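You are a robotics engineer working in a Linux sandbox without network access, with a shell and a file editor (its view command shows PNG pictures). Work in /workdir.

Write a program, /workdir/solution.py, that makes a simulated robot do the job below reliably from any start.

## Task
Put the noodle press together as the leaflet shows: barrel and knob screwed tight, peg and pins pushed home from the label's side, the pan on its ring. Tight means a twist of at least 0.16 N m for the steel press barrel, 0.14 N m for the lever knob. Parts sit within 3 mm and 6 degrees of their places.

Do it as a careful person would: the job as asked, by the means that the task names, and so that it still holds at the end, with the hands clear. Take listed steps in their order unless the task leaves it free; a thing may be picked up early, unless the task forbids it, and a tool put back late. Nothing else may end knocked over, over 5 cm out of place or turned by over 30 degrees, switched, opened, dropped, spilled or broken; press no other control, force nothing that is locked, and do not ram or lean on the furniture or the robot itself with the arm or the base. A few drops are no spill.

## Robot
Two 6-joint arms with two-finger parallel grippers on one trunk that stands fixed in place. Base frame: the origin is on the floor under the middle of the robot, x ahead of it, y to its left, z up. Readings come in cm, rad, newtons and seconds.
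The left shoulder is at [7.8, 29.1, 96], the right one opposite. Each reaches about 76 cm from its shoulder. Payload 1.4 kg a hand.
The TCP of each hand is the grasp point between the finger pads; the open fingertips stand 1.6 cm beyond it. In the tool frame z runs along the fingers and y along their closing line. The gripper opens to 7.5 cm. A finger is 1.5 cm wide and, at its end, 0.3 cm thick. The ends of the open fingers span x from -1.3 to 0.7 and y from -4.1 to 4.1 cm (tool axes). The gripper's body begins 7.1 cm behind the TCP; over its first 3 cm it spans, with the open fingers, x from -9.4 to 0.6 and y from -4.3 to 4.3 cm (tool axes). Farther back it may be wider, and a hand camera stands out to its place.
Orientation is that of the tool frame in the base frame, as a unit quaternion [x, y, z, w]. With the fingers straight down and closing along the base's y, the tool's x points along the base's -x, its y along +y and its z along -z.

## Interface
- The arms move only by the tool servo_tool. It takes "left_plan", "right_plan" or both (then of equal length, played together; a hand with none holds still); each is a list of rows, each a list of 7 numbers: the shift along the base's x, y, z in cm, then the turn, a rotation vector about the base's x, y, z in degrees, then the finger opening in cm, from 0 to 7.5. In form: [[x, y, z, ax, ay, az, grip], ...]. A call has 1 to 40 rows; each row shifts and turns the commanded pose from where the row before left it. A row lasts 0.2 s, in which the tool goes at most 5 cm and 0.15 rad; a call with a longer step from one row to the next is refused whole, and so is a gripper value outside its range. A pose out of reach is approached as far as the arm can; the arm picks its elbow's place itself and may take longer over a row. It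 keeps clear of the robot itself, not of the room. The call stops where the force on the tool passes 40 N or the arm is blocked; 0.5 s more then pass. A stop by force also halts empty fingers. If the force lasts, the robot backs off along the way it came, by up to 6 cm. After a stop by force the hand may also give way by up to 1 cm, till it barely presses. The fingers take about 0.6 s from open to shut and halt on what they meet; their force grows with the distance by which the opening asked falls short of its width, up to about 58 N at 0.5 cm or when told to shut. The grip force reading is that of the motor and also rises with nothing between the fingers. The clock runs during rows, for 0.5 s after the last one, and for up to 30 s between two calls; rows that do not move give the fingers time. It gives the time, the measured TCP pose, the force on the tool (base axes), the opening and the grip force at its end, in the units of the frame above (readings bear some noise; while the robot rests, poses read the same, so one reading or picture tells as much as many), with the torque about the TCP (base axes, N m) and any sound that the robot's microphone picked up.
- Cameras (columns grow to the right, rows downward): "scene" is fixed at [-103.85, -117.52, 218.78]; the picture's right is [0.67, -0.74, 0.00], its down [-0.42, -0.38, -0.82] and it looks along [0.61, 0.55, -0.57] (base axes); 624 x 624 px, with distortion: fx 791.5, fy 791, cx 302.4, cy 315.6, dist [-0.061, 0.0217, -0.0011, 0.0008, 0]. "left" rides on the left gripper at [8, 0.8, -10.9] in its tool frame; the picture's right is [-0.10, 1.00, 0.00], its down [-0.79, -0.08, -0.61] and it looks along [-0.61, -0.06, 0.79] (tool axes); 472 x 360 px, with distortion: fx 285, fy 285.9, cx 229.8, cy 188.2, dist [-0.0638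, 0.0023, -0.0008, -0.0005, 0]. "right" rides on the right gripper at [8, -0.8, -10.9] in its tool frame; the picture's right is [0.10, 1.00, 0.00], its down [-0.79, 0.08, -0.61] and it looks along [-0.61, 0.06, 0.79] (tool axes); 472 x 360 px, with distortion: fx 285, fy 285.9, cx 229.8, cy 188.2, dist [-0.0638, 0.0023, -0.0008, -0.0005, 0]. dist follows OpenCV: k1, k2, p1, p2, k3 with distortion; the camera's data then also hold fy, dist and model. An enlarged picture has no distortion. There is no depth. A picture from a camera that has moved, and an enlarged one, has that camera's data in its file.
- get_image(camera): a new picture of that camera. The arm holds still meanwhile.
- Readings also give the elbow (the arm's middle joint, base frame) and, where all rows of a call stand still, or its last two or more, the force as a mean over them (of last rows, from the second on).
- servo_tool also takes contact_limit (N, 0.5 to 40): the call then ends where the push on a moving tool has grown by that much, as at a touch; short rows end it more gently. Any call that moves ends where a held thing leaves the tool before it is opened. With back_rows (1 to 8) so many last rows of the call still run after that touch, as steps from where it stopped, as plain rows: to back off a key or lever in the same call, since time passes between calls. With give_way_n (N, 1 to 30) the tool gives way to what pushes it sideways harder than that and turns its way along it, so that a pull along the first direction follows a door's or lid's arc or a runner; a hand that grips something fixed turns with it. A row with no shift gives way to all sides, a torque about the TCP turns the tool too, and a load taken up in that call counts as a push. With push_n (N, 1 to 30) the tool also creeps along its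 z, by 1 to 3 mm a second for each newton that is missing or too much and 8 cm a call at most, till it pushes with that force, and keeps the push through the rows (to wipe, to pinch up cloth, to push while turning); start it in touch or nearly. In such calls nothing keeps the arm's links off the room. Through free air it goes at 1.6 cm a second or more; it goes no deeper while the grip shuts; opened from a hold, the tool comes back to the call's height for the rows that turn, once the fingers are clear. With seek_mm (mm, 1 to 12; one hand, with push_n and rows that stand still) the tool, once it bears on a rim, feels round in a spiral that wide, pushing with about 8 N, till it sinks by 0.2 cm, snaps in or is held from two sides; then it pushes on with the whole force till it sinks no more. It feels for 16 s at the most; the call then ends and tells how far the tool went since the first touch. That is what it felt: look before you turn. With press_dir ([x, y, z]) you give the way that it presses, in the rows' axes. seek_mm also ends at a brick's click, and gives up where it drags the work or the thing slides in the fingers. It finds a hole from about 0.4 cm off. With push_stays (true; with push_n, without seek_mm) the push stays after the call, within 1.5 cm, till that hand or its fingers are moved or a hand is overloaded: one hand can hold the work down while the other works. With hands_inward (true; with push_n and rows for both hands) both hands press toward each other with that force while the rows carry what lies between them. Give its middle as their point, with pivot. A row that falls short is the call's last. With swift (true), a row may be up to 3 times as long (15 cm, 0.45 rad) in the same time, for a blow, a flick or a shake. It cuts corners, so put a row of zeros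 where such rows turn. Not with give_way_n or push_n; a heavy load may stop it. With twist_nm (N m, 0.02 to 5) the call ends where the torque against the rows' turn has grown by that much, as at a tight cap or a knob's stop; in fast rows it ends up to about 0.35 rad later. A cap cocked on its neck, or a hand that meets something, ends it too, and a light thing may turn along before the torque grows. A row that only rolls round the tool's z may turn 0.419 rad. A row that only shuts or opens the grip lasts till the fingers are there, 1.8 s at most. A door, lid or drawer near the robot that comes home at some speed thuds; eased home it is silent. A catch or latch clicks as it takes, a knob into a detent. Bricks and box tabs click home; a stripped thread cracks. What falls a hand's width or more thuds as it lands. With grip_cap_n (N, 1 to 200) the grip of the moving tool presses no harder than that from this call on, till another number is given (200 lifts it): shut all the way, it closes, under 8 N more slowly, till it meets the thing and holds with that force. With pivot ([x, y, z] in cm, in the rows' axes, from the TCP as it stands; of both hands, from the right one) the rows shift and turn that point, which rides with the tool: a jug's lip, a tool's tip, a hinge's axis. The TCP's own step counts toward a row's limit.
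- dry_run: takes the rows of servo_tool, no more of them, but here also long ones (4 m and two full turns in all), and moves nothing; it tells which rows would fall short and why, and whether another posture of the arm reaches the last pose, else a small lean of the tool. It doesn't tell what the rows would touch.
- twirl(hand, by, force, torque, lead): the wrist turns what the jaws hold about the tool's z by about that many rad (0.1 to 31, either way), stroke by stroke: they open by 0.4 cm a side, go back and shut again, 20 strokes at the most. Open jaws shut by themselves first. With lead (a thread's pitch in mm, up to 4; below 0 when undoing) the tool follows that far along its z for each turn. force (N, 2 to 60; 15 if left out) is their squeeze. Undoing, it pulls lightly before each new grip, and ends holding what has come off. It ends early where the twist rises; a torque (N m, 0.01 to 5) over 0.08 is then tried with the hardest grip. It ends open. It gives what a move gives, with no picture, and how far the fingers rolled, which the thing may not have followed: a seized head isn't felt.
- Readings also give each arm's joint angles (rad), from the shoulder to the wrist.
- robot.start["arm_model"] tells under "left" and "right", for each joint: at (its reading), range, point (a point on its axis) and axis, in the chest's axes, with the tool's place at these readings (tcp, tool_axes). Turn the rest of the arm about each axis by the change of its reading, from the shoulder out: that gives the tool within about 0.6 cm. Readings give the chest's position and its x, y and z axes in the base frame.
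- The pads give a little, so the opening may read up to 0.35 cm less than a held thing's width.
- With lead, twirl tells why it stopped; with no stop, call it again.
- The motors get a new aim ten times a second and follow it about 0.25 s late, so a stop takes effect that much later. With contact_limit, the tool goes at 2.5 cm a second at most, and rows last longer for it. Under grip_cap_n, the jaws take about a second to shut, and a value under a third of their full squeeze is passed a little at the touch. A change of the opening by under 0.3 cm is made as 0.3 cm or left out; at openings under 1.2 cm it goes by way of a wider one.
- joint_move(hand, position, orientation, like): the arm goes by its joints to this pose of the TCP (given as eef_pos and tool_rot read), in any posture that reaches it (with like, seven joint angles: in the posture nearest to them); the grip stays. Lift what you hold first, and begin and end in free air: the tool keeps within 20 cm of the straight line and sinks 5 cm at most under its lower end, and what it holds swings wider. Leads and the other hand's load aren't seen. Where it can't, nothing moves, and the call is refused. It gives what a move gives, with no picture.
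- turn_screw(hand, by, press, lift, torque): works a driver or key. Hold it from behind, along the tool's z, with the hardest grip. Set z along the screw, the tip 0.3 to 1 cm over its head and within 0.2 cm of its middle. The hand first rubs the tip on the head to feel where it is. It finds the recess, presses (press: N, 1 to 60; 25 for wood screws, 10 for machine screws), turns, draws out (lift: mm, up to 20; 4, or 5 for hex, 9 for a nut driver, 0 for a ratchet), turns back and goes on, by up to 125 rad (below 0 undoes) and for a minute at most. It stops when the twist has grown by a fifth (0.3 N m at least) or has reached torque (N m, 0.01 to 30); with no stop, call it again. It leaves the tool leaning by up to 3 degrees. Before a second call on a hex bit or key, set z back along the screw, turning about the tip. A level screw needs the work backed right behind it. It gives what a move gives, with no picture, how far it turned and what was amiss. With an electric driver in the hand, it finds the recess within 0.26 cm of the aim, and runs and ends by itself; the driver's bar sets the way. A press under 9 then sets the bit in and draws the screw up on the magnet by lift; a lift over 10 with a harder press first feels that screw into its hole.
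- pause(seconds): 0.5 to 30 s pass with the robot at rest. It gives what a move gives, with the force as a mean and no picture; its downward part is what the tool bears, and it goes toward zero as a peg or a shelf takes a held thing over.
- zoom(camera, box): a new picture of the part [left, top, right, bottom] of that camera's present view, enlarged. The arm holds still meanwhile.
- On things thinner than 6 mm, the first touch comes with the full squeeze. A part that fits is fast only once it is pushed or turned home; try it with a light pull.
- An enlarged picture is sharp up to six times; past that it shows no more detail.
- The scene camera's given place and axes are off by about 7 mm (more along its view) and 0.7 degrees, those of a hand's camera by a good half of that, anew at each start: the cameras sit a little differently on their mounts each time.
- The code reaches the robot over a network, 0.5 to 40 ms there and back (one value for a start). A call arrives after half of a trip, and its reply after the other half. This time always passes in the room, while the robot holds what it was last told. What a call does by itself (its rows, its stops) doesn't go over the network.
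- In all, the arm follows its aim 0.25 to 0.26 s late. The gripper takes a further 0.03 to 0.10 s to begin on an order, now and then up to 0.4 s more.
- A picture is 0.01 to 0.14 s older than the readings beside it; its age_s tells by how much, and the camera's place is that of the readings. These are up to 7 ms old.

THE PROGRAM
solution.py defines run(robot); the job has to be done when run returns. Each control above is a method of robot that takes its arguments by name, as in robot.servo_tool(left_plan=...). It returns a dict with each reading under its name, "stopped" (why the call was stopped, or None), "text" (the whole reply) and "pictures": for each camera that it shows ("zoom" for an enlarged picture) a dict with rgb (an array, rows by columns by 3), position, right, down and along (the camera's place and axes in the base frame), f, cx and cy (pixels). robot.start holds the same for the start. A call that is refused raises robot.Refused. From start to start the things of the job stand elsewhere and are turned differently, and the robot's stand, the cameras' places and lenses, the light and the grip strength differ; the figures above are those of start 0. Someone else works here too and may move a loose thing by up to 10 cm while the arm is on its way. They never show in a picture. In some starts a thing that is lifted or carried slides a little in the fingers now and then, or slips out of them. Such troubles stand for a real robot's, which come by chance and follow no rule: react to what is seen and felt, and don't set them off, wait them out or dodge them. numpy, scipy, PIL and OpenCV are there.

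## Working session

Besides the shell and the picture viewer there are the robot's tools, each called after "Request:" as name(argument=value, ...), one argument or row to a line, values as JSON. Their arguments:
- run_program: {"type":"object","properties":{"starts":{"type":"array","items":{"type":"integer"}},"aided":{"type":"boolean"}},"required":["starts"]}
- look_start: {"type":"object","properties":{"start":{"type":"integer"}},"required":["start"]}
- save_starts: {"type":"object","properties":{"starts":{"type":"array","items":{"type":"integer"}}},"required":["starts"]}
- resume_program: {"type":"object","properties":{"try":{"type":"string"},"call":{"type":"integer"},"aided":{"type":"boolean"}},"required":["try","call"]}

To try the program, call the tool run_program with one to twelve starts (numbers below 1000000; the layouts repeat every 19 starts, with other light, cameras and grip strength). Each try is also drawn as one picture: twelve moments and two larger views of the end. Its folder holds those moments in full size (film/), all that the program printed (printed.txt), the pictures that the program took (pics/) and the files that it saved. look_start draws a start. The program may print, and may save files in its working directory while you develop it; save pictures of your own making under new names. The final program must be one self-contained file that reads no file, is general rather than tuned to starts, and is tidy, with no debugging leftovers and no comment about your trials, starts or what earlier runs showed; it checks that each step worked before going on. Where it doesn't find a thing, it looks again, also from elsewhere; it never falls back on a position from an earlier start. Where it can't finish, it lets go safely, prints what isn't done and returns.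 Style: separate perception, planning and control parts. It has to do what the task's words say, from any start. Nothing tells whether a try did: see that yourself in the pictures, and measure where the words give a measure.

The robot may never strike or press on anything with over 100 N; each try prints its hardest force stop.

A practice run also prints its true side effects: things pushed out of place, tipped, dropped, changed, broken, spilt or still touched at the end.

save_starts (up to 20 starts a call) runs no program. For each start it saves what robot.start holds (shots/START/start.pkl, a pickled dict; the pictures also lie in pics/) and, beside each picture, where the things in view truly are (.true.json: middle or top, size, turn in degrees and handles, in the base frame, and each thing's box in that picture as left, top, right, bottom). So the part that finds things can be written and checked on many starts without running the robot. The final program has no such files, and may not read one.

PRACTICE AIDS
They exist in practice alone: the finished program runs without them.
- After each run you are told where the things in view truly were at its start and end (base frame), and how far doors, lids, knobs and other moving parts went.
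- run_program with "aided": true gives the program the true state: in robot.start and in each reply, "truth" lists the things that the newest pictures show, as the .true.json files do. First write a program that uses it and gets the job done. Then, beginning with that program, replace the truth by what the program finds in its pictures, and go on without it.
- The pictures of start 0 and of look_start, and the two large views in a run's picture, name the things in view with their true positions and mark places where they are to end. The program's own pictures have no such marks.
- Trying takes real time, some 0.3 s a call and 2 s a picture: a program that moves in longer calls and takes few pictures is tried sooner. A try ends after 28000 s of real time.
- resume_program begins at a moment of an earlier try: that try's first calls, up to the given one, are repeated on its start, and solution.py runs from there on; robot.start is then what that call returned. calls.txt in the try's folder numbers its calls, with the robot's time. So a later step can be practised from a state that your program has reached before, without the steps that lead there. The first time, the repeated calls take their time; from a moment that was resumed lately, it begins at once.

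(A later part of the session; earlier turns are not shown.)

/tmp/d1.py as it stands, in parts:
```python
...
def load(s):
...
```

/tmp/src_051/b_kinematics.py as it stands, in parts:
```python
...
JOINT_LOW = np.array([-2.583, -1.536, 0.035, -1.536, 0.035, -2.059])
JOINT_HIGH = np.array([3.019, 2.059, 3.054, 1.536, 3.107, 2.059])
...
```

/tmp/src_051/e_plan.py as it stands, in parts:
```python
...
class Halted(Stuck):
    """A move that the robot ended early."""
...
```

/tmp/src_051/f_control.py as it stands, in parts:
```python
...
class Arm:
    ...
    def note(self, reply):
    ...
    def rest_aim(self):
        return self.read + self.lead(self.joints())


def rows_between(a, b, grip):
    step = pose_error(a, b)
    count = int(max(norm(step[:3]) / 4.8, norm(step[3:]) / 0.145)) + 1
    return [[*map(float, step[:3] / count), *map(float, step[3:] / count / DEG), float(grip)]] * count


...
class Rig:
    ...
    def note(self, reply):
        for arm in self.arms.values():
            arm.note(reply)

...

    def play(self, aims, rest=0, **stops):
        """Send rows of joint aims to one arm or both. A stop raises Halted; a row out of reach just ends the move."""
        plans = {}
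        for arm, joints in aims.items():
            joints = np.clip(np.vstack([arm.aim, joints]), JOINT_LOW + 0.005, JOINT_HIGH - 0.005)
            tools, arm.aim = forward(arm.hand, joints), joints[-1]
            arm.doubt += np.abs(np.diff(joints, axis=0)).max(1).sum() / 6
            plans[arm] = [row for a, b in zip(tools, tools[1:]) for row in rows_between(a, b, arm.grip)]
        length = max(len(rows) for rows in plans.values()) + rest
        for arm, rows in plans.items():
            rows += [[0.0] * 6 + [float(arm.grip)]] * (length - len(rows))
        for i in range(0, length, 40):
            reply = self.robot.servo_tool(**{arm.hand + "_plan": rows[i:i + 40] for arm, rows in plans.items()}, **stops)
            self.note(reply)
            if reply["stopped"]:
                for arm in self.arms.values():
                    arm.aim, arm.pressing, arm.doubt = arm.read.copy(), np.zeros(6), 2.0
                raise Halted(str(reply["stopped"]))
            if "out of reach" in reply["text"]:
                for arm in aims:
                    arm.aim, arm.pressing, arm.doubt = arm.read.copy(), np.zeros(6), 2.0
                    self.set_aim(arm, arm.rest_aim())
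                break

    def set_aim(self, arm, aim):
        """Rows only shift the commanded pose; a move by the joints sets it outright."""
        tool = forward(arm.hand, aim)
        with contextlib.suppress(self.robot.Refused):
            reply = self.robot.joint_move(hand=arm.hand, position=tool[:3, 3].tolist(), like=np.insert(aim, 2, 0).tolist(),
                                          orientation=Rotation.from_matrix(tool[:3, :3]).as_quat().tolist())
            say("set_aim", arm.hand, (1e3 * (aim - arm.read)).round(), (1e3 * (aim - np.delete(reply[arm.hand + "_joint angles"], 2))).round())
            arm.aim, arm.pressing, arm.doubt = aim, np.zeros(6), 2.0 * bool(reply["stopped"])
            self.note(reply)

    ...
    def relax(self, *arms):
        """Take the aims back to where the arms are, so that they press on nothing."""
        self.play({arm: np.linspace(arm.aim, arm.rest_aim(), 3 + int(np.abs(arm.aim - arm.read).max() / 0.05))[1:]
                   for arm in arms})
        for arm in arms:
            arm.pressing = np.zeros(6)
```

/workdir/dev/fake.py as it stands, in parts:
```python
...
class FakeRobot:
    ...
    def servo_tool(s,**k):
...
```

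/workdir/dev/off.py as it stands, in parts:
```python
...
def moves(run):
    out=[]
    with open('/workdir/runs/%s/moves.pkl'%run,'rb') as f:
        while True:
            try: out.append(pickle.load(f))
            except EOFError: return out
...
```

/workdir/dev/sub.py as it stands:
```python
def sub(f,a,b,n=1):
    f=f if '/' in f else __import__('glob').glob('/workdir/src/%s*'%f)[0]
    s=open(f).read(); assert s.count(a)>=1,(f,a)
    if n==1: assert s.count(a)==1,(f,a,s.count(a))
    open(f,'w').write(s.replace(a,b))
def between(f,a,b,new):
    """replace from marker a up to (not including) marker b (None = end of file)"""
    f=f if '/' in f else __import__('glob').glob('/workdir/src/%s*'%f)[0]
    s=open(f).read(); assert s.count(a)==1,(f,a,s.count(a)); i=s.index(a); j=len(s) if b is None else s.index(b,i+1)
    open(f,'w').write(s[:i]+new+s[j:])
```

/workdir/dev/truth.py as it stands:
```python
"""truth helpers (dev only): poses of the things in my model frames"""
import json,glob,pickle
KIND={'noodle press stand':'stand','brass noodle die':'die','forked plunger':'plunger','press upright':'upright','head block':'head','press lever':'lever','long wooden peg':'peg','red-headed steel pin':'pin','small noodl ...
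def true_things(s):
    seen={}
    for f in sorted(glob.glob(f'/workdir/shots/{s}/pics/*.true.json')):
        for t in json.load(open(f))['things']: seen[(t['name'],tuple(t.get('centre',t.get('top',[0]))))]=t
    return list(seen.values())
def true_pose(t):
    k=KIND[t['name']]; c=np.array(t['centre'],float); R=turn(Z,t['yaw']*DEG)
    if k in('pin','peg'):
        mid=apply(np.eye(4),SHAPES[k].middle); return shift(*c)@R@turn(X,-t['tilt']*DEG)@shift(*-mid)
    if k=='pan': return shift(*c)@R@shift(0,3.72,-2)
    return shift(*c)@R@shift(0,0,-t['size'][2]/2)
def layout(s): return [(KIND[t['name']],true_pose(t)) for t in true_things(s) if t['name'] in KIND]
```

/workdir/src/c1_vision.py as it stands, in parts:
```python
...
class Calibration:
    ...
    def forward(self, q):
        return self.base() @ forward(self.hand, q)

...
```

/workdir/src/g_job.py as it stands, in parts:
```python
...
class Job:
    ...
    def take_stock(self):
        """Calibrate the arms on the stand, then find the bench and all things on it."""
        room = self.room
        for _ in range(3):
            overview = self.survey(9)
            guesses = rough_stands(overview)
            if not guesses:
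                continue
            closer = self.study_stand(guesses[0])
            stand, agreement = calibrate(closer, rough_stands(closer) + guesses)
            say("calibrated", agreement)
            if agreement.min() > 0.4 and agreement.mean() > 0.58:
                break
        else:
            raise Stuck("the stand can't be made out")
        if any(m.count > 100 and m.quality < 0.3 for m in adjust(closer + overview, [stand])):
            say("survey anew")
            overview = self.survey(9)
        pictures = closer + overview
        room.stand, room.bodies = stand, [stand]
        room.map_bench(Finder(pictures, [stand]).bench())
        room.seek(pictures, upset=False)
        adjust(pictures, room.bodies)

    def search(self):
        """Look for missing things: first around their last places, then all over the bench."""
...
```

```bash
cd /workdir && cat > /tmp/t11.py <<'E'
import re,glob,sys
import numpy as np
num=lambda s:[float(x) if x not in('.','-.') else 0. for x in s.split()]
rows=[]
for f in sorted(glob.glob('runs/04[679]_*/log.txt')+glob.glob('runs/05[01]_*/log.txt')):
    t=open(f).read().replace('\n ',' ')
    last=None;cur=None
    for l in t.split('\n'):
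        m=re.search(r'drive (\S+) (\S+) at \[(.*?)\].*back \[(.*?)\]',l)
        if m:
            at=num(m[3]);bk=num(m[4]);last=(float(m[1]),at,bk);continue
        m=re.search(r'\[(\d+)\] inserted (peg|fork pin|pivot pin) True (\w+) short by (\S+)',l)
        if m and last:
            cur=[f.split('/')[1],m[1],m[2],m[3],float(m[4]),last,None];rows.append(cur);last=None;continue
        m=re.search(r'inspect (peg|fork pin|pivot pin) (\S+) \[(.*?)\]',l)
        if m and cur and cur[6] is None: cur[6]=(float(m[2]),num(m[3])[1]);cur=None
print(len(rows))
n=0
for r in rows:
    F,at,bk=r[5]
    short=-at[1]+max(bk[1],0)*(F>3)
    feel=short<0.25 and F>=12
    if not feel or r[3]=='False' or (r[6] and r[6][1]<-0.1):
        print(r[0],r[1],r[2],r[3],'look %.2f'%r[4],'F',F,'feel %.2f'%short,'lat %.2f'%np.hypot(at[0],at[2]),'yield',bk[1],r[6])
    else: n+=1
print('plain',n)
E
python3 /tmp/t11.py; grep -n "firm" src/e_plan.py | head -20; grep -n "HELD_SPREAD =\|ALONG_PADS =" src/*.py; grep -n "def put" -A14 src/c1_vision.py
```

```text
207
046_start101 661 peg False look 0.25 F 26.0 feel -0.91 lat 0.22 yield -1.17 None
046_start101 682 peg False look 0.24 F 12.0 feel -0.25 lat 0.18 yield -0.57 (0.76, -0.02)
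046_start102 526 peg False look 0.20 F 18.0 feel -0.52 lat 0.14 yield -0.85 None
046_start102 546 peg False look 0.21 F 12.0 feel -0.13 lat 0.36 yield -0.67 None
046_start102 565 peg False look 0.25 F 12.0 feel -0.22 lat 0.28 yield -0.64 (0.77, 0.08)
047_start107 870 fork pin True look -0.05 F 14.0 feel -0.32 lat 0.11 yield -0.5 (0.75, -0.16)
047_start108 532 peg False look 0.20 F 20.0 feel -0.72 lat 0.37 yield -0.95 None
047_start108 547 peg True look -0.00 F 0.0 feel 0.20 lat 0.93 yield 0.27 (0.75, 0.01)
047_start114 687 pivot pin False look 0.34 F 14.0 feel -0.03 lat 0.15 yield -0.33 None
050_start134 1118 pivot pin False look 0.28 F 12.0 feel -0.43 lat 0.19 yield -0.52 None
050_start139 622 peg True look 0.11 F 20.0 feel -0.65 lat 0.22 yield -0.94 (0.73, -0.14)
050_start139 667 peg True look 0.13 F 12.0 feel -0.35 lat 0.16 yield -0.6 (0.73, -0.13)
051_start143 1173 pivot pin False look 0.32 F 12.0 feel -0.39 lat 0.19 yield -0.57 None
051_start143 1194 pivot pin False look 1.69 F 12.0 feel -0.20 lat 0.28 yield -0.6 None
051_start143 1207 pivot pin False look 2.02 F 0.0 feel 1.67 lat 1.09 yield 0.29 None
051_start143 1221 pivot pin False look 2.05 F 0.0 feel 2.00 lat 1.24 yield 0.3 None
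051_start143 1234 pivot pin False look 2.05 F 0.0 feel 2.09 lat 1.17 yield 0.33 None
051_start143 1263 pivot pin False look 2.08 F 30.0 feel 0.85 lat 0.56 yield -1.27 None
051_start143 1278 pivot pin False look 2.25 F 0.0 feel 2.14 lat 1.24 yield 0.28 None
051_start143 1306 pivot pin False look 2.37 F 30.0 feel 1.26 lat 0.53 yield -1.26 (0.25, -1.84)
051_start143 1357 pivot pin False look 1.91 F 30.0 feel -0.84 lat 0.55 yield -1.32 None
051_start143 1387 pivot pin False look 2.44 F 30.0 feel 0.88 lat 0.41 yield -1.22 None
051_start143 1415 pivot pin False look 2.63 F 30.0 feel 1.51 lat 0.62 yield -1.29 None
051_start143 1443 pivot pin False look 2.89 F 26.0 feel 1.84 lat 0.81 yield -1.15 None
051_start143 1456 pivot pin False look 2.99 F 0.0 feel 2.85 lat 1.35 yield 0.27 None
051_start143 1470 pivot pin False look 3.30 F 0.0 feel 2.92 lat 1.28 yield 0.33 None
051_start143 1483 pivot pin False look 3.44 F 0.0 feel 3.24 lat 1.06 yield 0.28 None
051_start143 1498 pivot pin False look 3.47 F 0.0 feel 3.36 lat 1.15 yield 0.22 (0.26, -1.78)
plain 179
245:    At the end it is pressed firm (N), then the fingers part by the opening.
249:                 lean=(0, 0), aim=0.08, spin=2.5, stirs=2, firm=4.0, berth=(0, 0, 0), opening=0.9, tolerance=0.26, loosens=()):
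252:        self.firm, self.opening, self.tolerance, self.loosens = firm, opening, tolerance, loosens
286:         opener=Step("lever's end", "lever", (3.7, 0, 22.0), (0, 0, 3.4), UPRIGHTS, tip=(-12.4, 0, 0), spin=1.0, stirs=1, firm=0)),
291:    Step("pan", "pan", (4, 0, 1.6), (0, 0, 0.1), hover=0.7, aside=(0, -11.0, -1.5), firm=0, opening=3.0, tolerance=0.19),
src/c1_vision.py:76:ALONG_PADS = np.array([1, 0, 1, 0, 1, 0])
src/c2_finder.py:191:HELD_SPREAD = spread6((0.3, 0.06, 0.35), (0.8, 3.5, 0.8))
88:    def put(self, pivot, spread, rest=None, carrier=None):
89-        """Believe it at carrier * pivot * rest, give or take the spread about the pivot."""
90-        self.carrier, self.pivot, self.error = carrier, pivot, Unknown(spread)
91-        self.rest = np.eye(4) if rest is None else rest
92-
93-    def loosen(self, spread):
94-        """Believe it where it was last seen, give or take a spread; between the pads it can only have slid and swung."""
95-        kept = self.error.value * (1 if self.carrier is None or isinstance(self.carrier, Body) else ALONG_PADS)
96-        self.put(self.pivot @ twist(kept), spread, self.rest, self.carrier)
97-
98-    def local(self):
99-        return self.pivot @ twist(self.error.value) @ self.rest
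100-
101-    def chain(self, picture=None):
102-        """The carriers, a hand taken as it stood when the picture was made."""
```

```bash
cd /workdir && grep -h -i "out of reach" runs/05[01]_*/log.txt runs/04*/log.txt | cut -c1-420 | head -8; ls runs/051_start141; grep -n "out of reach" runs/051_start141/calls.txt | head -3 | cut -c1-600; sed -n 238,300p src/e_plan.py
```

```text
[476] !! ['left hand out of reach, approached as far as the arm can: row 22 (row 22: joint 4 at its end (1 is at the shoulder); short by 0.8 cm and 0.017 rad)'] None
[477] !! ['left hand out of reach, approached as far as the arm can: row 1 (row 1: joint 4 at its end (1 is at the shoulder); short by 1.9 cm and 0.052 rad)'] None
[846] !! ['right hand out of reach, approached as far as the arm can: row 1 (row 1: the arm would meet the other arm; short by 1.1 cm and 0.017 rad)'] None
[853] !! ['right hand out of reach, approached as far as the arm can: row 2 (row 2: the arm would meet the other arm; short by 0.5 cm and 0.0 rad)'] None
[886] !! ['right hand out of reach, approached as far as the arm can: row 4 (row 4: the arm would meet the other arm; short by 2.8 cm and 0.052 rad)'] None
[887] !! ["right hand out of reach, approached as far as the arm can: row 2 (row 2: the arm can't take that pose from this posture; short by 0.8 cm and 0.017 rad)"] None
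[746] !! ["left hand out of reach, approached as far as the arm can: row 3 (row 3: the arm would meet the robot's body; short by 0.3 cm and 0.0 rad)"] None
[749] !! ["left hand out of reach, approached as far as the arm can: row 1 (row 1: the arm would meet the robot's body; short by 0.3 cm and 0.017 rad)"] None
calls.txt
ck_barrel.pkl
ck_cal.pkl
ck_die.pkl
ck_first_upright.pkl
ck_lever.pkl
ck_peg.pkl
ck_plunger.pkl
ck_second_upright.pkl
ck_stand.pkl
film
film.png
fit_0072_barrel.jpg
fit_0072_block.jpg
fit_0072_die.jpg
fit_0072_head.jpg
fit_0072_knob.jpg
fit_0072_leaflet.jpg
fit_0072_lever.jpg
fit_0072_pan.jpg
fit_0072_peg.jpg
fit_0072_pin.jpg
fit_0072_plunger.jpg
fit_0072_rest.jpg
fit_0072_upright.jpg
fit_0075_lever.jpg
fit_0088_barrel.jpg
fit_0088_lever.jpg
fit_0090_peg.jpg
fit_0105_peg.jpg
fit_0107_stand.jpg
fit_0114_stand.jpg
fit_0116_stand.jpg
fit_0118_stand.jpg
fit_0122_stand.jpg
fit_0126_stand.jpg
fit_0133_stand.jpg
fit_0135_stand.jpg
fit_0139_stand.jpg
fit_0142_stand.jpg
fit_0163_stand.jpg
fit_0165_stand.jpg
fit_0172_stand.jpg
fit_0174_stand.jpg
fit_0176_stand.jpg
fit_0178_stand.jpg
fit_0182_stand.jpg
fit_0184_die.jpg
fit_0197_die.jpg
fit_0205_die.jpg
fit_0218_die.jpg
fit_0225_die.jpg
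fit_0240_die.jpg
fit_0243_barrel.jpg
fit_0256_barrel.jpg
fit_0263_barrel.jpg
fit_0349_barrel.jpg
fit_0352_plunger.jpg
fit_0383_plunger.jpg
fit_0394_plunger.jpg
fit_0418_plunger.jpg
fit_0428_plunger.jpg
fit_0430_plunger.jpg
fit_0444_plunger.jpg
fit_0452_plunger.jpg
fit_0474_plunger.jpg
fit_0478_upright.jpg
fit_0490_upright.jpg
fit_0505_upright.jpg
fit_0535_upright.jpg
fit_0539_upright.jpg
fit_0555_upright.jpg
fit_0557_upright.jpg
fit_0569_upright.jpg
fit_0586_upright.jpg
fit_0610_upright.jpg
fit_0614_peg.jpg
fit_0628_peg.jpg
fit_0634_peg.jpg
fit_0644_peg.jpg
fit_0648_upright.jpg
fit_0685_peg.jpg
fit_0693_peg.jpg
fit_0695_lever.jpg
fit_0709_lever.jpg
fit_0719_lever.jpg
fit_0739_lever.jpg
fit_0755_lever.jpg
fit_0759_pin.jpg
fit_0776_pin.jpg
fit_0778_pin.jpg
fit_0800_pin.jpg
fit_0806_pin.jpg
fit_0817_pin.jpg
fit_0820_lever.jpg
fit_0891_pin.jpg
fit_0891_stand.jpg
fit_0914_pin.jpg
fit_0957_pin.jpg
fit_1000_pin.jpg
fit_1003_pin.jpg
fit_1017_pin.jpg
fit_1022_pin.jpg
fit_1039_pin.jpg
fit_1043_pin.jpg
fit_1060_pin.jpg
fit_1077_pin.jpg
fit_1086_pin.jpg
fit_1105_pin.jpg
fit_1116_pin.jpg
fit_1131_pin.jpg
fit_1138_pin.jpg
fit_1150_pin.jpg
fit_1165_pin.jpg
fit_1180_pin.jpg
fit_1187_pin.jpg
fit_1202_pin.jpg
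fit_1212_pin.jpg
fit_1219_pin.jpg
fit_1230_pin.jpg
fit_1246_pin.jpg
fit_1258_pin.jpg
fit_1265_pin.jpg
fit_1287_pin.jpg
fit_1307_pin.jpg
fit_1330_pin.jpg
fit_1350_pin.jpg
fit_1376_pin.jpg
fit_1383_pin.jpg
fit_1406_pin.jpg
fit_1428_pin.jpg
fit_1450_pin.jpg
fit_1471_pin.jpg
fit_1495_pin.jpg
fit_1502_pin.jpg
fit_1521_stand.jpg
log.txt
moves.pkl
pics
printed.txt
solution.py
class Step:
    """A part's way into the press: it waits at the first pose, hovers, enters, and ends at the last.

    The guides are the parts that it enters; an opener is a stage of the way that comes before.
    It meets the rim with a lean (degrees about x and y), within aim (cm) and spin (degrees) of its line,
    and may be stirred there so many times.
    It keeps a berth (cm) from a stop beside its seat till it is nearly down.
    At the end it is pressed firm (N), then the fingers part by the opening.
    The work may loosen the parts of some earlier steps."""

    def __init__(self, name, kind, seat, entry, guides=(), hover=0.5, aside=(0, 0, 0), tip=(0, 0, 0), opener=None,
                 lean=(0, 0), aim=0.08, spin=2.5, stirs=2, firm=4.0, berth=(0, 0, 0), opening=0.9, tolerance=0.26, loosens=()):
        self.name, self.kind, self.guides, self.tip, self.hover = name, kind, guides, np.array(tip, float), hover
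        self.aim, self.spin, self.stirs, self.berth = aim, spin, stirs, np.array(berth, float)
        self.firm, self.opening, self.tolerance, self.loosens = firm, opening, tolerance, loosens
        self.middle = opener.tip if opener else SHAPES[kind].middle * (0, 0, 1)
        self.seat, self.depth = shift(*seat), norm(entry)
        self.inward = -np.array(entry) / self.depth
        self.narrow = (self.inward == 0) & (self.berth == 0)
        offsets = np.array([entry - 2.2 * self.inward + aside, entry - hover * self.inward, np.divide(entry, 2)]) + berth
        self.way = np.array([moved(self.seat, offset) for offset in (*offsets, 0.0)])
        leaning = shift(0, -0.015 * lean[0], 0) @ turn(X, lean[0] * DEG) @ turn(Y, lean[1] * DEG)
        self.way[:2] = self.way[:2] @ shift(*tip) @ leaning @ shift(*-self.tip)
        self.stages = [opener, self] if opener else [self]
        self.route = np.concatenate([opener.way[:3], self.way[1:]]) if opener else self.way

    def liking(self, grasps):
        """Extra costs of grasps: a screw is held along its axis; a pin nearly in line, yet with its tip in sight."""
        costs = np.where(grasps.costs < 2, 0.0, np.inf)
        if self.kind in SCREWED:
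            costs[grasps.poses[:, 2, 2] > -0.999] = np.inf
        if self.kind in DRIVEN:
            end_on = -unit(grasps.poses[:, :3] @ np.r_[EYE, 1])[:, 1]
            in_line = grasps.poses[:, 1, 2]
            costs += np.where((end_on > 0.93) | (in_line < 0.25), np.inf, 1.5 * (1 - in_line) + np.maximum(end_on, 0))
        return costs


SCREWED, DRIVEN = ("barrel", "knob"), ("peg", "pin")
UPRIGHTS = ["first upright", "second upright"]
STEPS = [
    Step("die", "die", (4, 0, 10.6), (0, 0, 0.8), spin=1.2),
    Step("barrel", "barrel", (4, 0, 12.3), (0, 0, 0.8), hover=1.0),
    Step("plunger", "plunger", (4, 0, 10.9), (0, 0, 6.4), aim=0.06, spin=0.8),
    Step("first upright", "upright", (-9.5, 1.8, 8.4), (0, 0, 3.0), aside=(0, 1.8, -0.7), lean=(-2, 0), aim=0.05, spin=0.5),
    Step("second upright", "upright", (-9.5, -1.8, 8.4), (0, 0, 3.0), aside=(0, -1.8, -0.7), lean=(2, 0), aim=0.05, spin=0.5),
    Step("peg", "peg", (-9.5, -4.0, 9.9), (0, -8.4, 0), tip=(0, 8.4, 0), stirs=1),
    Step("lever", "lever", (3.25, 0, 18.4), (0, 0, 2.6), ["plunger"], tip=(-1.0, 0, 0), lean=(0, -7), berth=(0.45, 0, 0), spin=1.0, stirs=4,
         opener=Step("lever's end", "lever", (3.7, 0, 22.0), (0, 0, 3.4), UPRIGHTS, tip=(-12.4, 0, 0), spin=1.0, stirs=1, firm=0)),
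    Step("pivot pin", "pin", (-9.5, -2.6, 19.7), (0, -5.6, 0), ["second upright"], tip=(0, 5.6, 0), stirs=1),
    Step("fork pin", "pin", (4.0, -1.75, 19.7), (0, -5.6, 0), ["plunger"], tip=(0, 5.6, 0), stirs=1, loosens=["pivot pin"]),
    Step("head block", "head", (-9.5, 0, 23.4), (0, 0, 2.0), UPRIGHTS, spin=0.8),
    Step("knob", "knob", (15.7, 0, 20.0), (0, 0, 1.0), ["lever"], hover=1.0, loosens=["fork pin", "pivot pin"]),
    Step("pan", "pan", (4, 0, 1.6), (0, 0, 0.1), hover=0.7, aside=(0, -11.0, -1.5), firm=0, opening=3.0, tolerance=0.19),
]
STEP_NAMED = {step.name: step for step in STEPS}
SEQUENCE = [STEP_NAMED[name] for step in STEPS for name in (step.name, *step.loosens)]

# Where the other hand backs the press against a peg or pin: the face's y, the fingers' opening
# and the turns of their closing line about the pin, from upright, in degrees.
BACKINGS = {"peg": (4.0, 2.4, np.arange(0, 360, 15)), "pivot pin": (2.6, 2.4, np.arange(0, 360, 15)),
            "fork pin": (0.9, 4.6, (75, 90, 105, 255, 270, 285))}
```

```bash
cd /workdir && cat dev/hooks.py dev/exp1.py dev/exp2.py dev/build.py
```

```text
# ---- dev hooks
import pickle, time, json, traceback, os
np.set_printoptions(precision=2, suppress=True, linewidth=200)
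exec(open('/workdir/dev/truth.py').read())
DEV=dict(n=0,calls=0,t0=time.time(),truth={})
def say(*w):
    with open(DEV.get('log','log.txt'),'a') as f: print('[%d]'%DEV['calls'],*[(round(x,2) if isinstance(x,float) else x) for x in w],file=f)
def draw(pic,bodies,im=None,col=(0,255,255),k=1,others=None):
    im=cv2.resize(pic.rgb,None,fx=k,fy=k,interpolation=cv2.INTER_CUBIC) if im is None else im
    for b in bodies:
        v=pic.view_of(b); P,n=outline(pic,b.shape,v,[o for o in (others or bodies) if o is not b],300)
        for u in pic.project(apply(v,P)): cv2.circle(im,tuple(np.round(((u+.5)*k-.5)*16).astype(int)),8,col,-1,cv2.LINE_AA,4)
    return im
_fit=fit
def sheet(pictures,targets,bodies):
    ims=[cv2.resize(draw(p,targets,others=bodies),(472,360)) for p in pictures[:4]]
    if len(ims)==3: ims.append(0*ims[0])
    return np.hstack(ims) if len(ims)<3 else np.vstack([np.hstack(ims[:2]),np.hstack(ims[2:])])
def fit(pictures,targets,bodies,*a,**k):
    r=_fit(pictures,targets,bodies,*a,**k)
    if not pictures or __import__('sys')._getframe(1).f_code.co_name in('find','fit_held','fit_jointly'): return r
    cv2.imwrite('fit_%04d_%s.jpg'%(DEV['calls'],targets[-1].kind),sheet(pictures,targets,bodies)[...,::-1],[1,90])
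    return r
_joint=fit_jointly
def fit_jointly(pictures,targets,bodies,also):
    r=_joint(pictures,targets,bodies,also)
    if pictures and DEV.get('log')!='/dev/stdout': cv2.imwrite('fit_%04d_%s.jpg'%(DEV['calls'],targets[-1].kind),sheet(pictures,targets,bodies)[...,::-1],[1,90])
    return r
class Spy:
    def __init__(s,robot): s._r=robot; s.start=robot.start; s.Refused=robot.Refused
    def __getattr__(s,name):
        f=getattr(s._r,name)
        def g(**k):
            DEV['calls']+=1; r=f(**k); DEV['last']=r; DEV['time']=r.get('time',DEV.get('time',0))
            snd=[l for l in r['text'].split('\n') if any(w in l.lower() for w in('sound','heard','microph','reach'))]
            if snd or r.get('stopped'): say('!!',snd,r.get('stopped'))
            return r
        return g
def truth_room(job,things,noise=1.0):
    rng=np.random.default_rng(0); room=job.room; room.bodies.clear(); room.missing=[]
    for t in things:
        if t['name'] not in KIND: continue
        b=Body(KIND[t['name']],np.eye(4),np.ones(6)); stand_on_bench(b,moved(true_pose(t),noise*np.r_[rng.normal(size=2)*.2,0]),on_top(.3,2)); room.bodies.append(b)
        if b.kind=='stand': room.stand=b
    g=np.array([(x,y) for x in np.arange(10,90,1.5) for y in np.arange(-60,90,1.5)]); ins=(g[:,0]>21)&(g[:,0]<73)&(g[:,1]>-42)&(g[:,1]<72)
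    room.bench,room.off_bench=g[ins],g[~ins]
class _P(pickle.Pickler):
    def persistent_id(s,o):
        if isinstance(o,Spy): return 'robot'
        if isinstance(o,type) and o.__name__ in globals() and globals()[o.__name__] is o and o.__module__==Job.__module__: return 'class:'+o.__name__
        for k,v in SHAPES.items():
            if o is v: return 'shape:'+k
    def reducer_override(s,o):
        if type(o).__module__==Job.__module__ and not isinstance(o,type): return object.__new__,(type(o),),({**o.__dict__,'_tones':None,'_paints':None} if isinstance(o,Picture) else o.__dict__)
        return NotImplemented
def checkpoint(job,name):
    job.planner.known_grasps={}
    with open('ck_%s.pkl'%name.replace(' ','_'),'wb') as f: _P(f).dump((DEV['calls'],job))
    say('CHECKPOINT',name,'real %.0f s'%(time.time()-DEV['t0']))
def restore(robot,path):
    class U(pickle.Unpickler):
        def persistent_load(s,p): return robot if p=='robot' else globals()[p[6:]] if p[0]=='c' else SHAPES[p[6:]]
    DEV['calls'],job=U(open(path,'rb')).load(); return job
def snap(job,name,cams=('left','right')):
    ims=[job.rig.picture(c) for c in cams]
    cv2.imwrite('snap_%04d_%s.jpg'%(DEV['calls'],name.replace(' ','_')),np.hstack([p.rgb for p in ims])[...,::-1],[1,92])
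def in_stand(job,v): return job.room.stand.pose()[:3,:3].T@v
def log_push(job,arm,goal,inward,depths,tip=np.zeros(3)):
    for d in depths:
        job.rig.glide(arm,moved(goal,d*inward),pace=0.4,free=False)
        e=pose_error(goal,arm.tool(),tip); say('aim %+.1f'%d,'at',in_stand(job,e[:3]),'deg',in_stand(job,e[3:])/DEG,'F',in_stand(job,arm.force),'w',arm.width)

_play=Rig.play
def _logged(s,aims,*a,**k):
    pre={m:(m.aim.copy(),m.read.copy(),m.bias.copy(),m.friction.copy()) for m in aims}
    try: return _play(s,aims,*a,**k)
    finally:
        with open('moves.pkl','ab') as f:
            for m,(a0,r0,b,fr) in pre.items(): pickle.dump(dict(call=DEV['calls'],hand=m.hand,who=[x.name for x in traceback.extract_stack()[-5:-1]],aim0=a0,read0=r0,aims=np.array(aims[m]),read=m.read.copy(),bias=b,friction=fr,pressing=m.pressing.copy(),held=m.held and m.held.kind,force=m.force,torque=m.torque,width=m.width),f)
Rig.play=_logged

def auto_restore(robot):
    """the checkpoint whose arms stand most as robot.start has them"""
    best=[]
    for f in sorted(glob.glob('/workdir/runs/*/ck_*.pkl'),reverse=True):
        if f.split('/')[3]<'039': break
        try: job=restore(robot,f)
        except Exception as e: say(f,repr(e)); continue
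        best.append((max(norm(job.arms[h].tool_read[:3,3]-robot.start[h+'_eef_pos']) for h in HANDS),f))
        if best[-1][0]<0.03: break
    d,f=min(best); print('resumed',f,d); job=restore(robot,f); say('resumed',f,d); DEV['last']=robot.start
    assert d<1.0
    job.rig.note(robot.start); return job

def truth_log(job,kinds,cam='scene'):
    job.rig.robot.get_image(camera=cam); T=DEV['last'].get('truth') or []
    T=T['things'] if isinstance(T,dict) else T
    st=[t for t in T if KIND.get(t['name'])=='stand']
    if not st: return say('truth: no stand',[t['name'] for t in T])
    S=true_pose(st[0]); out=[]
    for t in T:
        if KIND.get(t['name']) in kinds:
            P=inv(S)@true_pose(t)
            if norm(P[:2,3])<25: out+=[KIND[t['name']],P[:3,3],'yaw %.0f tilt %s'%(yaw_of(P)/DEG,t.get('tilt'))]
    say('TRUTH stand',st[0]['centre'],st[0]['yaw'],st[0].get('tilt'),*out)

NSTEPS=1
def todo(job):
    for a in job.arms.values(): a.trail=getattr(a,'trail',[])
    if isinstance(job.done,list):
        job.at=SEQUENCE.index(STEP_NAMED[job.done[-1].name])+1 if job.done else 0
        job.done={s.name for s in job.done}; job.attempt=0
    return list(range(getattr(job,'at',0),len(SEQUENCE)))
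def label(i): return SEQUENCE[i].name+('' if SEQUENCE.index(SEQUENCE[i])==i else ' again%d'%i)
def run(robot):
    robot=Spy(robot); job=None
    try:
        if robot.start['time']>0: job=auto_restore(robot); upgrade(job)
        else:
            job=Job(robot); job.persist(job.take_stock)
            say([(b.kind,place_of(b.pose()).round(2)) for b in job.room.bodies],job.room.missing)
            checkpoint(job,'cal')
        if not job.room.seated: job.persist(job.place_stand); checkpoint(job,'stand')
        for i in todo(job): job.persist(job.install,SEQUENCE[i]); job.at=i+1; checkpoint(job,label(i))
    except Exception as e: say(traceback.format_exc()); print(repr(e))
    try:
        job.stand_back()
    except Exception as e: say(traceback.format_exc()); print(repr(e))
    print('END',DEV['calls'],len(job.done))
def last_look(job):
    arm=job.arms['left']; job.park(job.arms['right']); arm.grip=0.0
    job.go(arm,job.planner.view(arm,apply(job.room.stand.pose(),[(2,-4,12),(4,-5,4),(15,0,22)]),(42,55),[job.room.stand.pose()[:3,0],Z],lowest=15)); snap(job,'end',['left'])
def upgrade(job):
    job.planner.unrest=0.0; job.trouble=None; job.rig.speed=1.0
    if not hasattr(job,'sights'):
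        job.sights,job.focus,job.fast=[],None,False
    for b in job.room.bodies: b.drag=getattr(b,'drag',0.0)
    for a in job.arms.values():
        if not hasattr(a,'doubt'): a.doubt=2.0; a.bias=np.zeros(6)
def run(robot):
    robot=Spy(robot); job=auto_restore(robot); job.planner.unrest=0.0; job.trouble=None; job.rig.speed=1.0
    try:
        for i in todo(job)[:NSTEPS]: job.persist(job.install,SEQUENCE[i],tries=10); job.at=i+1; checkpoint(job,label(i))
    except Exception as e: say(traceback.format_exc()); print(repr(e))
    print('END',DEV['calls'],len(job.done))
"""python3 dev/build.py [dev files...] : concatenates src (+ dev extras) into solution.py"""
import glob,sys
src=''.join(open(f).read() for f in sorted(glob.glob('/workdir/src/*.py')))
for f in sys.argv[1:]: src+='\n\n'+(open(f).read() if f.endswith('.py') else f)
open('/workdir/solution.py','w').write(src); compile(src,'solution.py','exec'); print(len(src.split('\n')),'lines')
```

```bash
cd /workdir && bash dev/lq.sh 051_start141 755 960 . 200| grep -vE "set_aim|stroke|shove|feel|paint" | head -110; grep -n "def mending" -A22 src/e_plan.py
```

```text
[755] measure [(0.72, 510), (0.68, 545), (0.79, 906)] part [.01 -.04 -.13 -.01 . .01] guides [.03 -.05 -.]
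[755] inspect lever .79 [.01 -.11 .01] [-.53 .06 .36]
[755] CHECKPOINT lever real 1476 s
[755] relay pin left [42.19 57.37 -2.38] 4.57 .0
[759] refind pin .64 105 [.13 -.35 -.07 .01]
[765] closing False [-.11 .06 -.12]
[766] grip pin left 1.46 [-.09 .08 -.13 -.01 .01 -.01]
[770] hold pin .63 .53 [-.21 -.02 .28 .01 -.03 .02] down [.42 -. .91]
[776] refind pin .46 105 [.35 -.41 -.05 .02]
[776] refind pin .45 105 [.36 -.42 -.04 .02]
[776] refind pin .46 105 [.36 -.42 -.04 .02]
[776] fetch pivot pin left 2.5 [. .64 -.77] eye 79
[778] refind pin .54 94 [-.19 .12 -.02 -.02]
[778] refind pin .54 94 [-.19 .12 -.02 -.02]
[778] refind pin .54 94 [-.19 .12 -.02 -.02]
[784] closing False [.02 .15 .09]
[785] grip pin left 1.46 [.04 .11 .09 -. -. -.01]
[786] line up pivot pin .71
[792] SLID pin .46 1.22 [-.51 -.05 1.07 .01 .08 -.01] down [-.32 .87 .38]
[792] line up pivot pin .66
[800] SLID pin .53 .7 [.2 .03 -.46 -.01 .03 .] down [-.27 .87 .42]
[800] measure [(0.61, 552), (0.69, 667), (0.6, 384)] part [-.15 -.02 .32 . -.03 -.] guides [-.01 .03 .]
[806] measure [(0.61, 1148), (0.63, 1631), (0.59, 836)] part [.03 -.02 .01 . -. -.] guides [-.01 .03 .03]
[806] miss [-.03 .01 -.03] [.18 -.04 .01] line [.4 .92 -.] 1 .65
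[813] stirred .51 [.09 -5.09 -.11]
[817] measure [(0.63, 552), (0.64, 1171), (0.62, 460)] part [.08 .01 -.16 -. .02 .] guides [.06 .12 .04]
[817] seen .43 [.23 -. -.02]
[820] backer [(0.69, 107), (0.0, 0), (0.0, 0), (0.0, 0), (0.64, 357), (0.54, 126), (0.0, 0), (0.86, 31)] [-.29 -.11 -.05 -.01 -.01 .] [.84 -.5 .22 -.26 . .97 -.48 -.87 -.13]
[822] drive .0 .0 at [-.13 -5. .13] [.3 -.02 .33] F [1.37 -3.58 3.89] back [-.07 .32 .09] F [12.91 4.16 2.49]
[823] drive 2.0 .0 at [-.21 -4.97 .09] [.35 -.08 .67] F [2.26 -6.96 4.18] back [.08 -.18 .13] F [8.75 4.55 1.89]
[824] drive 4.0 .0 at [-.24 -4.84 .1] [.4 .14 .56] F [-.28 -7.12 2.38] back [.11 -.29 .19] F [2.97 3.33 .7]
[825] drive 6.0 .0 at [-.18 -4.73 .05] [-.22 .51 .39] F [-2.9 -8.75 -2.62] back [.18 -.39 .15] F [10.88 8.22 1.1]
[826] drive 8.0 -.15 at [-.12 -4.38 .08] [-.39 .45 .22] F [-3.89 -9.32 -2.11] back [.2 -.5 .19] F [11.39 10.27 1.9]
[827] drive 8.0 -.74 at [-.16 -4.06 .12] [.03 .21 .18] F [-.87 -8.82 2.28] back [.19 -.47 .19] F [7.56 8.81 .81]
[828] drive 8.0 -1.2 at [-.17 -3.72 .09] [.1 .17 .16] F [.5 -10.78 3.87] back [.16 -.43 .18] F [4.29 7.65 1.81]
[829] drive 8.0 -1.54 at [-.18 -3.68 .04] [-.16 .32 .38] F [-4.07 -12.7 -2.32] back [.16 -.41 .17] F [6.74 7.84 2.31]
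[830] drive 10.0 -1.79 at [-.18 -3.63 .05] [-.27 .49 .53] F [-4.25 -13.17 -.62] back [.18 -.5 .19] F [3.6 7.82 2.21]
[831] drive 12.0 -2.38 at [-.16 -3.57 .12] [-.01 .34 .48] F [4.25 -15.64 .36] back [.21 -.56 .21] F [1.97 9.66 1.22]
[832] drive 14.0 -3.0 at [-.13 -3.51 .12] [.05 .26 .43] F [3.87 -17.1 -.45] back [.25 -.63 .21] F [-.09 10.17 1.82]
[833] drive 16.0 -3.0 at [-.13 -3.36 .12] [.2 .07 .21] F [4.44 -17.55 1.35] back [.28 -.72 .25] F [-1.65 10.59 1.03]
[834] drive 18.0 -3.0 at [-.12 -3.07 .15] [.2 .37 -.08] F [.37 -20.43 2.65] back [.32 -.83 .27] F [-5.34 11.87 .54]
[835] drive 18.0 -3.0 at [.03 -2.65 .08] [. .55 -.49] F [-6.21 -19.6 -3.23] back [.35 -.83 .27] F [2.68 14.34 .53]
[836] drive 18.0 -3.0 at [-.05 -2.57 .07] [-.13 .33 .31] F [-6.25 -20.77 -2.94] back [.33 -.83 .27] F [-6.24 12.02 1.44]
[837] drive 20.0 -3.0 at [.14 -1.52 .17] [.37 -.2 -.5] F [.72 -15.29 -.14] back [.46 -.95 .27] F [2.36 16.74 2.03]
[838] drive 20.0 -3.0 at [.08 -1.13 .14] [.41 .04 -.53] F [-.74 -23.44 2.85] back [.45 -.89 .25] F [4.12 16.02 1.63]
[839] drive 20.0 -3.0 at [.06 -.73 .06] [.23 .09 .15] F [-8.44 -19.23 -3.43] back [.49 -.92 .25] F [9.06 17.04 2.02]
[840] drive 20.0 -3.0 at [.17 .42 .12] [.75 -.73 -.26] F [-2.01 -15.36 -1.83] back [.57 -.97 .27] F [9.19 17.64 1.92]
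[841] drive 20.0 -3.0 at [.15 .41 .13] [.68 -.57 -.28] F [-4. -15.75 .77] back [.56 -.95 .25] F [10.19 17.45 2.12]
[842] drive 22.0 -3.0 at [.2 .46 .13] [.74 -.53 -.46] F [-3.02 -17.87 1.46] back [.59 -1.06 .28] F [4.31 18.64 1.34]
[843] drive 24.0 -3.0 at [.25 .51 .11] [.78 -.51 -.57] F [-9.37 -19.39 -5.63] back [.61 -1.18 .26] F [-1.12 16.95 1.94]
[844] drive 26.0 -3.0 at [.3 .55 .1] [.75 -.51 -.72] F [-9.71 -21.31 -4.53] back [.64 -1.26 .27] F [-2.22 19.02 2.15]
[845] drive 28.0 -3.0 at [.35 .62 .1] [.79 -.52 -.9] F [-7.97 -22.34 -4.04] back [.68 -1.36 .28] F [3.85 23.36 1.65]
[846] !! ['right hand out of reach, approached as far as the arm can: row 1 (row 1: the arm would meet the other arm; short by 1.1 cm and .017 rad)'] None
[848] drive 30.0 -3.0 at [.38 .65 .09] [.79 -.52 -.93] F [-8.52 -23.94 -5.94] back [.68 -1.36 .27] F [5.11 22.74 2.44]
[853] !! ['right hand out of reach, approached as far as the arm can: row 2 (row 2: the arm would meet the other arm; short by .5 cm and .0 rad)'] None
[855] !! [] stopped in row 2 (left hand): the arm was blocked (arm near the other arm); the commanded pose is now the measured one
[855] TROUBLE stopped in row 2 (left hand): the arm was blocked (arm near the other arm); the commanded pose is now the measured one
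[859] search ['stand'] 3
[861] TROUBLE the left arm has not arrived
[862] search ['stand'] 3
[864] TROUBLE the left arm has not arrived
[865] search ['stand'] 3
[867] !! [] stopped in row 1 (left hand): the held thing left the tool; the commanded pose is now the measured one
[867] TROUBLE stopped in row 1 (left hand): the held thing left the tool; the commanded pose is now the measured one
[868] search ['stand', 'pin'] 3
[891] found [('barrel', array([35.39, 21.25, -2.4]), np.float64(1.0)), ('plunger', array([35.4 , 21.27, -2.39]), np.float64(1.0))]
[891] search ['pin'] 4
[914] found [('barrel', array([35.39, 21.25, -2.4]), np.float64(1.0)), ('plunger', array([35.4 , 21.27, -2.39]), np.float64(1.0))]
[914] search ['pin'] 9
[957] found [('barrel', array([35.39, 21.25, -2.4]), np.float64(1.0)), ('plunger', array([35.4 , 21.27, -2.39]), np.float64(1.0))]
[957] search ['pin'] 9
530:    def mending(self, body, step):
531-        """The best grasp of a part that is in the press."""
532-        grasps, options = self.grasps(body.kind, np.eye(4)), []
533-        costs = grasps.costs + step.liking(grasps) + self.unrest * self.random.random(len(grasps.costs))
534-        few = np.flatnonzero(np.isfinite(costs))
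535-        for arm in self.arms.values():
536-            found = costs[few, None] + self.seat_costs(arm, step, body, grasps.poses[few], grasps.widths[few], self.room.stand.pose())
537-            i, k = np.unravel_index(found.argmin(), found.shape)
538-            options.append(Transfer(body, arm, SYMMETRY[body.kind][k] @ grasps.poses[few[i]], grasps.widths[few[i]], found.min()))
539-        best = min(options, key=lambda t: t.cost)
540-        if np.isinf(best.cost):
541-            raise Stuck("no way to take the %s again" % step.name)
542-        return best
543-
544-    def blockers(self, body):
545-        """The loose parts that lie in the way of the best grasp of a part."""
546-        grasps = self.grasps(body.kind, body.pose(), bold=True)
547-        near = [b for b in self.room.loose() if b is not body and norm(b.middle() - body.middle()) < 18 + b.shape.radius]
548-        ways, options = bench_ways(body.pose() @ grasps.poses), []
549-        for arm in self.arms.values():
550-            costs = grasps.costs + self.costs(arm, ways, grasps.widths, [body] + near)
551-            few = np.argsort(costs)[:min(np.isfinite(costs).sum(), 60)]
552-            hits = {b: np.isinf(self.costs(arm, ways[few], grasps.widths[few], [body] + [o for o in near if o is not b]))
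```

```bash
cd /workdir && cat /tmp/t10.py | head -30; python3 /tmp/t10.py | cut -c1-600 | head -20
```

```text
import re,glob,sys,numpy as np
res={}
for f in sorted(glob.glob('runs/04[4679]_*/log.txt')+glob.glob('runs/05*_*/log.txt')):
    L=open(f).read().split('\n'); dr=[]
    for i,l in enumerate(L):
        m=re.match(r'\[\d+\] drive (\S+) \S+ at \[\s*(\S+)\s+(\S+)',l)
        if m: dr.append((float(m[1]),float(m[3])))
        m=re.match(r'\[\d+\] inserted (peg|pivot pin|fork pin) True (\w+) short by (\S+)',l)
        if m and dr:
            ins=[re.match(r'\[\d+\] inspect %s \S+ \[\s*\S+\s+(\S+)'%m[1],x) for x in L[i:i+8]]; ins=[float(x[1]) for x in ins if x]
            sl=[a for a,b in dr if b<-0.6]
            res.setdefault(m[1],[]).append((f[5:-8],sl[-1] if sl else -1,dr[-1][0],float(m[3]),ins[0] if ins and m[2]=='True' else np.nan)); dr=[]
for k,v in res.items():
    a=np.array([x[1:] for x in v]); print(k,len(v))
    for s in np.unique(a[:,0]):
        b=a[a[:,0]==s]; print('  sliding',s,len(b),'end force',np.percentile(b[:,1],[0,50,100]),'short',np.percentile(b[:,2],[0,50,90,100]).round(2),'insp',np.nanpercentile(b[:,3],[0,10,50,100]).round(2))
peg 63
  sliding -1.0 5 end force [ 0. 12. 12.] short [0.   0.21 0.25 0.25] insp [-0.13 -0.12 -0.06  0.01]
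  sliding 4.0 3 end force [12. 12. 12.] short [-0.04 -0.01 -0.01 -0.01] insp [-0.01 -0.01 -0.01  0.  ]
  sliding 6.0 14 end force [12. 12. 12.] short [-0.04 -0.02  0.01  0.02] insp [-0.02 -0.02 -0.01  0.03]
  sliding 8.0 9 end force [14. 14. 14.] short [-0.11 -0.02  0.03  0.12] insp [-0.07 -0.03  0.    0.02]
  sliding 10.0 14 end force [16. 16. 18.] short [-0.09  0.    0.05  0.1 ] insp [-0.02 -0.01 -0.    0.02]
  sliding 12.0 6 end force [18. 18. 22.] short [-0.01  0.04  0.16  0.2 ] insp [-0.01 -0.01 -0.01  0.01]
  sliding 14.0 9 end force [20. 20. 26.] short [-0.12  0.04  0.17  0.2 ] insp [-0.14 -0.05  0.    0.02]
  sliding 16.0 1 end force [22. 22. 22.] short [0.03 0.03 0.03 0.03] insp [0.01 0.01 0.01 0.01]
  sliding 18.0 1 end force [24. 24. 24.] short [0.05 0.05 0.05 0.05] insp [-0.01 -0.01 -0.01 -0.01]
  sliding 20.0 1 end force [26. 26. 26.] short [0.25 0.25 0.25 0.25] insp [nan nan nan nan]
pivot pin 88
  sliding -1.0 18 end force [12. 12. 30.] short [-0.22 -0.04  0.73  1.91] insp [0.05 0.09 0.12 0.2 ]
  sliding 0.0 8 end force [0. 0. 0.] short [2.02 2.62 3.45 3.47] insp [nan nan nan nan]
  sliding 4.0 11 end force [12. 12. 12.] short [-0.06  0.01  0.08  0.08] insp [0.08 0.08 0.1  0.15]
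  sliding 6.0 19 end force [12. 12. 14.] short [-0.12  0.    0.08  0.13] insp [-0.07  0.07  0.11  0.13]
  sliding 8.0 14 end force [14. 14. 16.] short [-0.11 -0.    0.07  0.34] insp [0.   0.02 0.1  0.13]
  sliding 10.0 8 end force [16. 16. 18.] short [0.   0.02 0.02 0.03] insp [0.02 0.04 0.09 0.12]
  sliding 12.0 4 end force [18. 18. 18.] short [-0.09 -0.04  0.02  0.04] insp [0.06 0.08 0.11 0.12]
  sliding 14.0 1 end force [20. 20. 20.] short [0.02 0.02 0.02 0.02] insp [0.08 0.08 0.08 0.08]
numpy/lib/_nanfunctions_impl.py:1406: RuntimeWarning: All-NaN slice encountered
  return _nanquantile_unchecked(
```

```bash
cd /workdir && sed -n '475,479p' runs/050_start135/calls.txt | cut -c1-200; sed -n '845,856p' runs/051_start141/calls.txt | cut -c1-200; python3 - <<'E'
import pickle,numpy as np
np.set_printoptions(precision=3,suppress=True,linewidth=200)
for run,a,b in(('050_start135',475,479),('051_start141',845,856)):
    f=open('/workdir/runs/%s/moves.pkl'%run,'rb')
    try:
        while 1:
            m=pickle.load(f)
            if a<=m['call']<=b: print(m['call'],m['hand'],m['who'][-3:],len(m['aims']),m['aims'][-1]-m['read'],m['force'])
    except EOFError: pass
E
```

```text
475 846.4 s servo_tool
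476 851.5 s servo_tool
477 852.2 s servo_tool
478 853.2 s servo_tool
479 854.2 s servo_tool
845 1478.2 s servo_tool
846 1479.0 s servo_tool
847 1479.9 s servo_tool
848 1481.2 s servo_tool
849 1482.2 s servo_tool
850 1483.2 s servo_tool
851 1483.9 s servo_tool
852 1484.8 s servo_tool
853 1485.7 s servo_tool
854 1486.7 s servo_tool
855 1488.2 s servo_tool
856 1489.2 s joint_move
475 left ['pick', 'glide', 'follow'] 5 [-0.001 -0.032 -0.022  0.01  -0.     0.002] [-1.7  1.3 -3.9]
476 left ['go', 'travel', 'follow'] 39 [-0.385  0.821  0.377 -0.367 -0.506 -0.01 ] [ 1.3 -1.3  0.4]
477 left ['persist', 'recover', 'relax'] 18 [-0.02   0.003  0.018 -0.034 -0.041 -0.003] [ 0.8 -0.9 -6.2]
477 right ['persist', 'recover', 'relax'] 2 [-0.002 -0.006  0.005 -0.005  0.    -0.002] [-0.2 -0.4  1.6]
478 left ['persist', 'recover', 'relax'] 2 [ 0.01   0.001  0.027 -0.037 -0.015  0.004] [ 0.2 -0.6 -5. ]
478 right ['persist', 'recover', 'relax'] 2 [-0.001 -0.006  0.004 -0.005  0.001 -0.001] [ 0.7 -0.8  2.4]
479 left ['persist', 'recover', 'relax'] 2 [ 0.009 -0.013  0.064 -0.054 -0.022  0.004] [ 0.   0.2 -2.3]
479 right ['persist', 'recover', 'relax'] 2 [-0.001 -0.006  0.004 -0.005  0.001 -0.001] [ 0.6 -0.9  1.5]
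845 left ['enter', 'drive', 'press'] 2 [ 0.129 -0.035  0.007 -0.048 -0.331 -0.014] [-1.  23.7 -4. ]
845 right ['enter', 'drive', 'press'] 1 [ 0.169  0.006  0.015 -0.011 -0.073  0.001] [  5.2 -23.1   1.6]
848 left ['enter', 'drive', 'press'] 2 [ 0.137 -0.034  0.006 -0.05  -0.356 -0.013] [-1.1 25.4 -5.9]
848 right ['enter', 'drive', 'press'] 1 [ 0.183  0.005  0.015 -0.012 -0.08   0.001] [  3.8 -23.    2.4]
849 left ['enter', 'drive', 'relax'] 2 [ 0.    -0.008  0.001 -0.005 -0.001  0.003] [ 0.3 25.5 -6.7]
849 right ['enter', 'drive', 'relax'] 2 [-0.     0.011 -0.01  -0.006 -0.002  0.002] [ -0.8 -28.    3.4]
850 right ['drive', 'glide', 'follow'] 4 [-0.052  0.024 -0.069  0.038 -0.063 -0.019] [16.8 -6.2 -1.1]
851 right ['watch', 'go', 'set_grip'] 1 [-0.05   0.025 -0.074  0.045 -0.052 -0.013] [14.23 -8.82  0.  ]
854 right ['go', 'travel', 'follow'] 19 [ 0.377 -0.87   0.518  0.672  0.844 -0.03 ] [ 18.4 -15.8  -4.4]
855 left ['install', 'insert', 'relax'] 2 [ 0.007 -0.008 -0.    -0.004 -0.021 -0.001] [-1.4  2.2 -0.5]
855 right ['install', 'insert', 'relax'] 2 [ 0.013  0.008 -0.037 -0.008 -0.009  0.011] [-5.3 -7.1 -0.4]
856 left ['persist', 'recover', 'relax'] 2 [ 0.    -0.009  0.001 -0.005 -0.005 -0.   ] [ 1.6  1.9 -1.2]
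856 right ['persist', 'recover', 'relax'] 2 [-0.001 -0.004  0.002 -0.031 -0.006  0.011] [-10.9  -9.8  -1.4]
```

```bash
cd /workdir && head -22 src/a_geometry.py && python3 - <<'E'
exec(open('/workdir/dev/sub.py').read())
between('f_','    def play(self','    def set_aim','''    def play(self, aims, rest=0, **stops):
        """Send rows of joint aims to one arm or both; tells whether all were in reach. A stop raises Halted."""
        plans, row_aims = {}, {}
        for arm, joints in aims.items():
            joints = np.clip(np.vstack([arm.aim, joints]), JOINT_LOW + 0.005, JOINT_HIGH - 0.005)
            tools, arm.aim = forward(arm.hand, joints), joints[-1]
            arm.doubt += np.abs(np.diff(joints, axis=0)).max(1).sum() / 6
            stretches = [rows_between(a, b, arm.grip) for a, b in zip(tools, tools[1:])]
            plans[arm] = [row for rows in stretches for row in rows]
            row_aims[arm] = [q for a, b, rows in zip(joints, joints[1:], stretches) for q in np.linspace(a, b, len(rows) + 1)[1:]]
        length = max(len(rows) for rows in plans.values()) + rest
        for arm, rows in plans.items():
            rows += [[0.0] * 6 + [float(arm.grip)]] * (length - len(rows))
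        for i in range(0, length, 40):
            reply = self.robot.servo_tool(**{arm.hand + "_plan": rows[i:i + 40] for arm, rows in plans.items()}, **stops)
            self.note(reply)
            if reply["stopped"]:
                for arm in self.arms.values():
                    arm.aim, arm.pressing, arm.doubt = arm.read.copy(), np.zeros(6), 2.0
                raise Halted(str(reply["stopped"]))
            last_row = re.search(r"out of reach.*?row (\\d+)", reply["text"])
            if last_row:
                for arm in aims:
                    arm.aim, arm.doubt = row_aims[arm][:i + int(last_row[1])][-1], 2.0
                return False
        return True

''')
sub('f_','''        self.play({arm: np.linspace(arm.aim, arm.rest_aim(), 3 + int(np.abs(arm.aim - arm.read).max() / 0.05))[1:]
                   for arm in arms})
''','''        for _ in range(3):
            counts = {arm: 3 + int(np.abs(arm.aim - arm.read).max() / 0.05) for arm in arms}
            if self.play({arm: np.linspace(arm.aim, arm.rest_aim(), count)[1:] for arm, count in counts.items()}):
                break
''')
E
cat dev/sub.py; sed -n '/def play/,/def set_aim/p' src/f_control.py | tail -5
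```

```text
"""Assemble the noodle press with two soft arms.

Parts of this file: geometry and part models, kinematics, perception, planning, control, the job.
Lengths are in cm, angles in rad, poses are 4 x 4 matrices in the base frame.
"""
import contextlib
import itertools

import cv2
import numpy as np
from scipy.spatial import ConvexHull, cKDTree
from scipy.spatial.transform import Rotation

# ======================================================================================
# Geometry
# ======================================================================================

BENCH = 74.0
X, Y, Z = np.eye(3)
DEG = np.pi / 180


def sub(f,a,b,n=1):
    f=f if '/' in f else __import__('glob').glob('/workdir/src/%s*'%f)[0]
    s=open(f).read(); assert s.count(a)>=1,(f,a)
    if n==1: assert s.count(a)==1,(f,a,s.count(a))
    open(f,'w').write(s.replace(a,b))
def between(f,a,b,new):
    """replace from marker a up to (not including) marker b (None = end of file)"""
    f=f if '/' in f else __import__('glob').glob('/workdir/src/%s*'%f)[0]
    s=open(f).read(); assert s.count(a)==1,(f,a,s.count(a)); i=s.index(a); j=len(s) if b is None else s.index(b,i+1)
    open(f,'w').write(s[:i]+new+s[j:])
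                    arm.aim, arm.doubt = row_aims[arm][:i + int(last_row[1])][-1], 2.0
                return False
        return True

    def set_aim(self, arm, aim):
```

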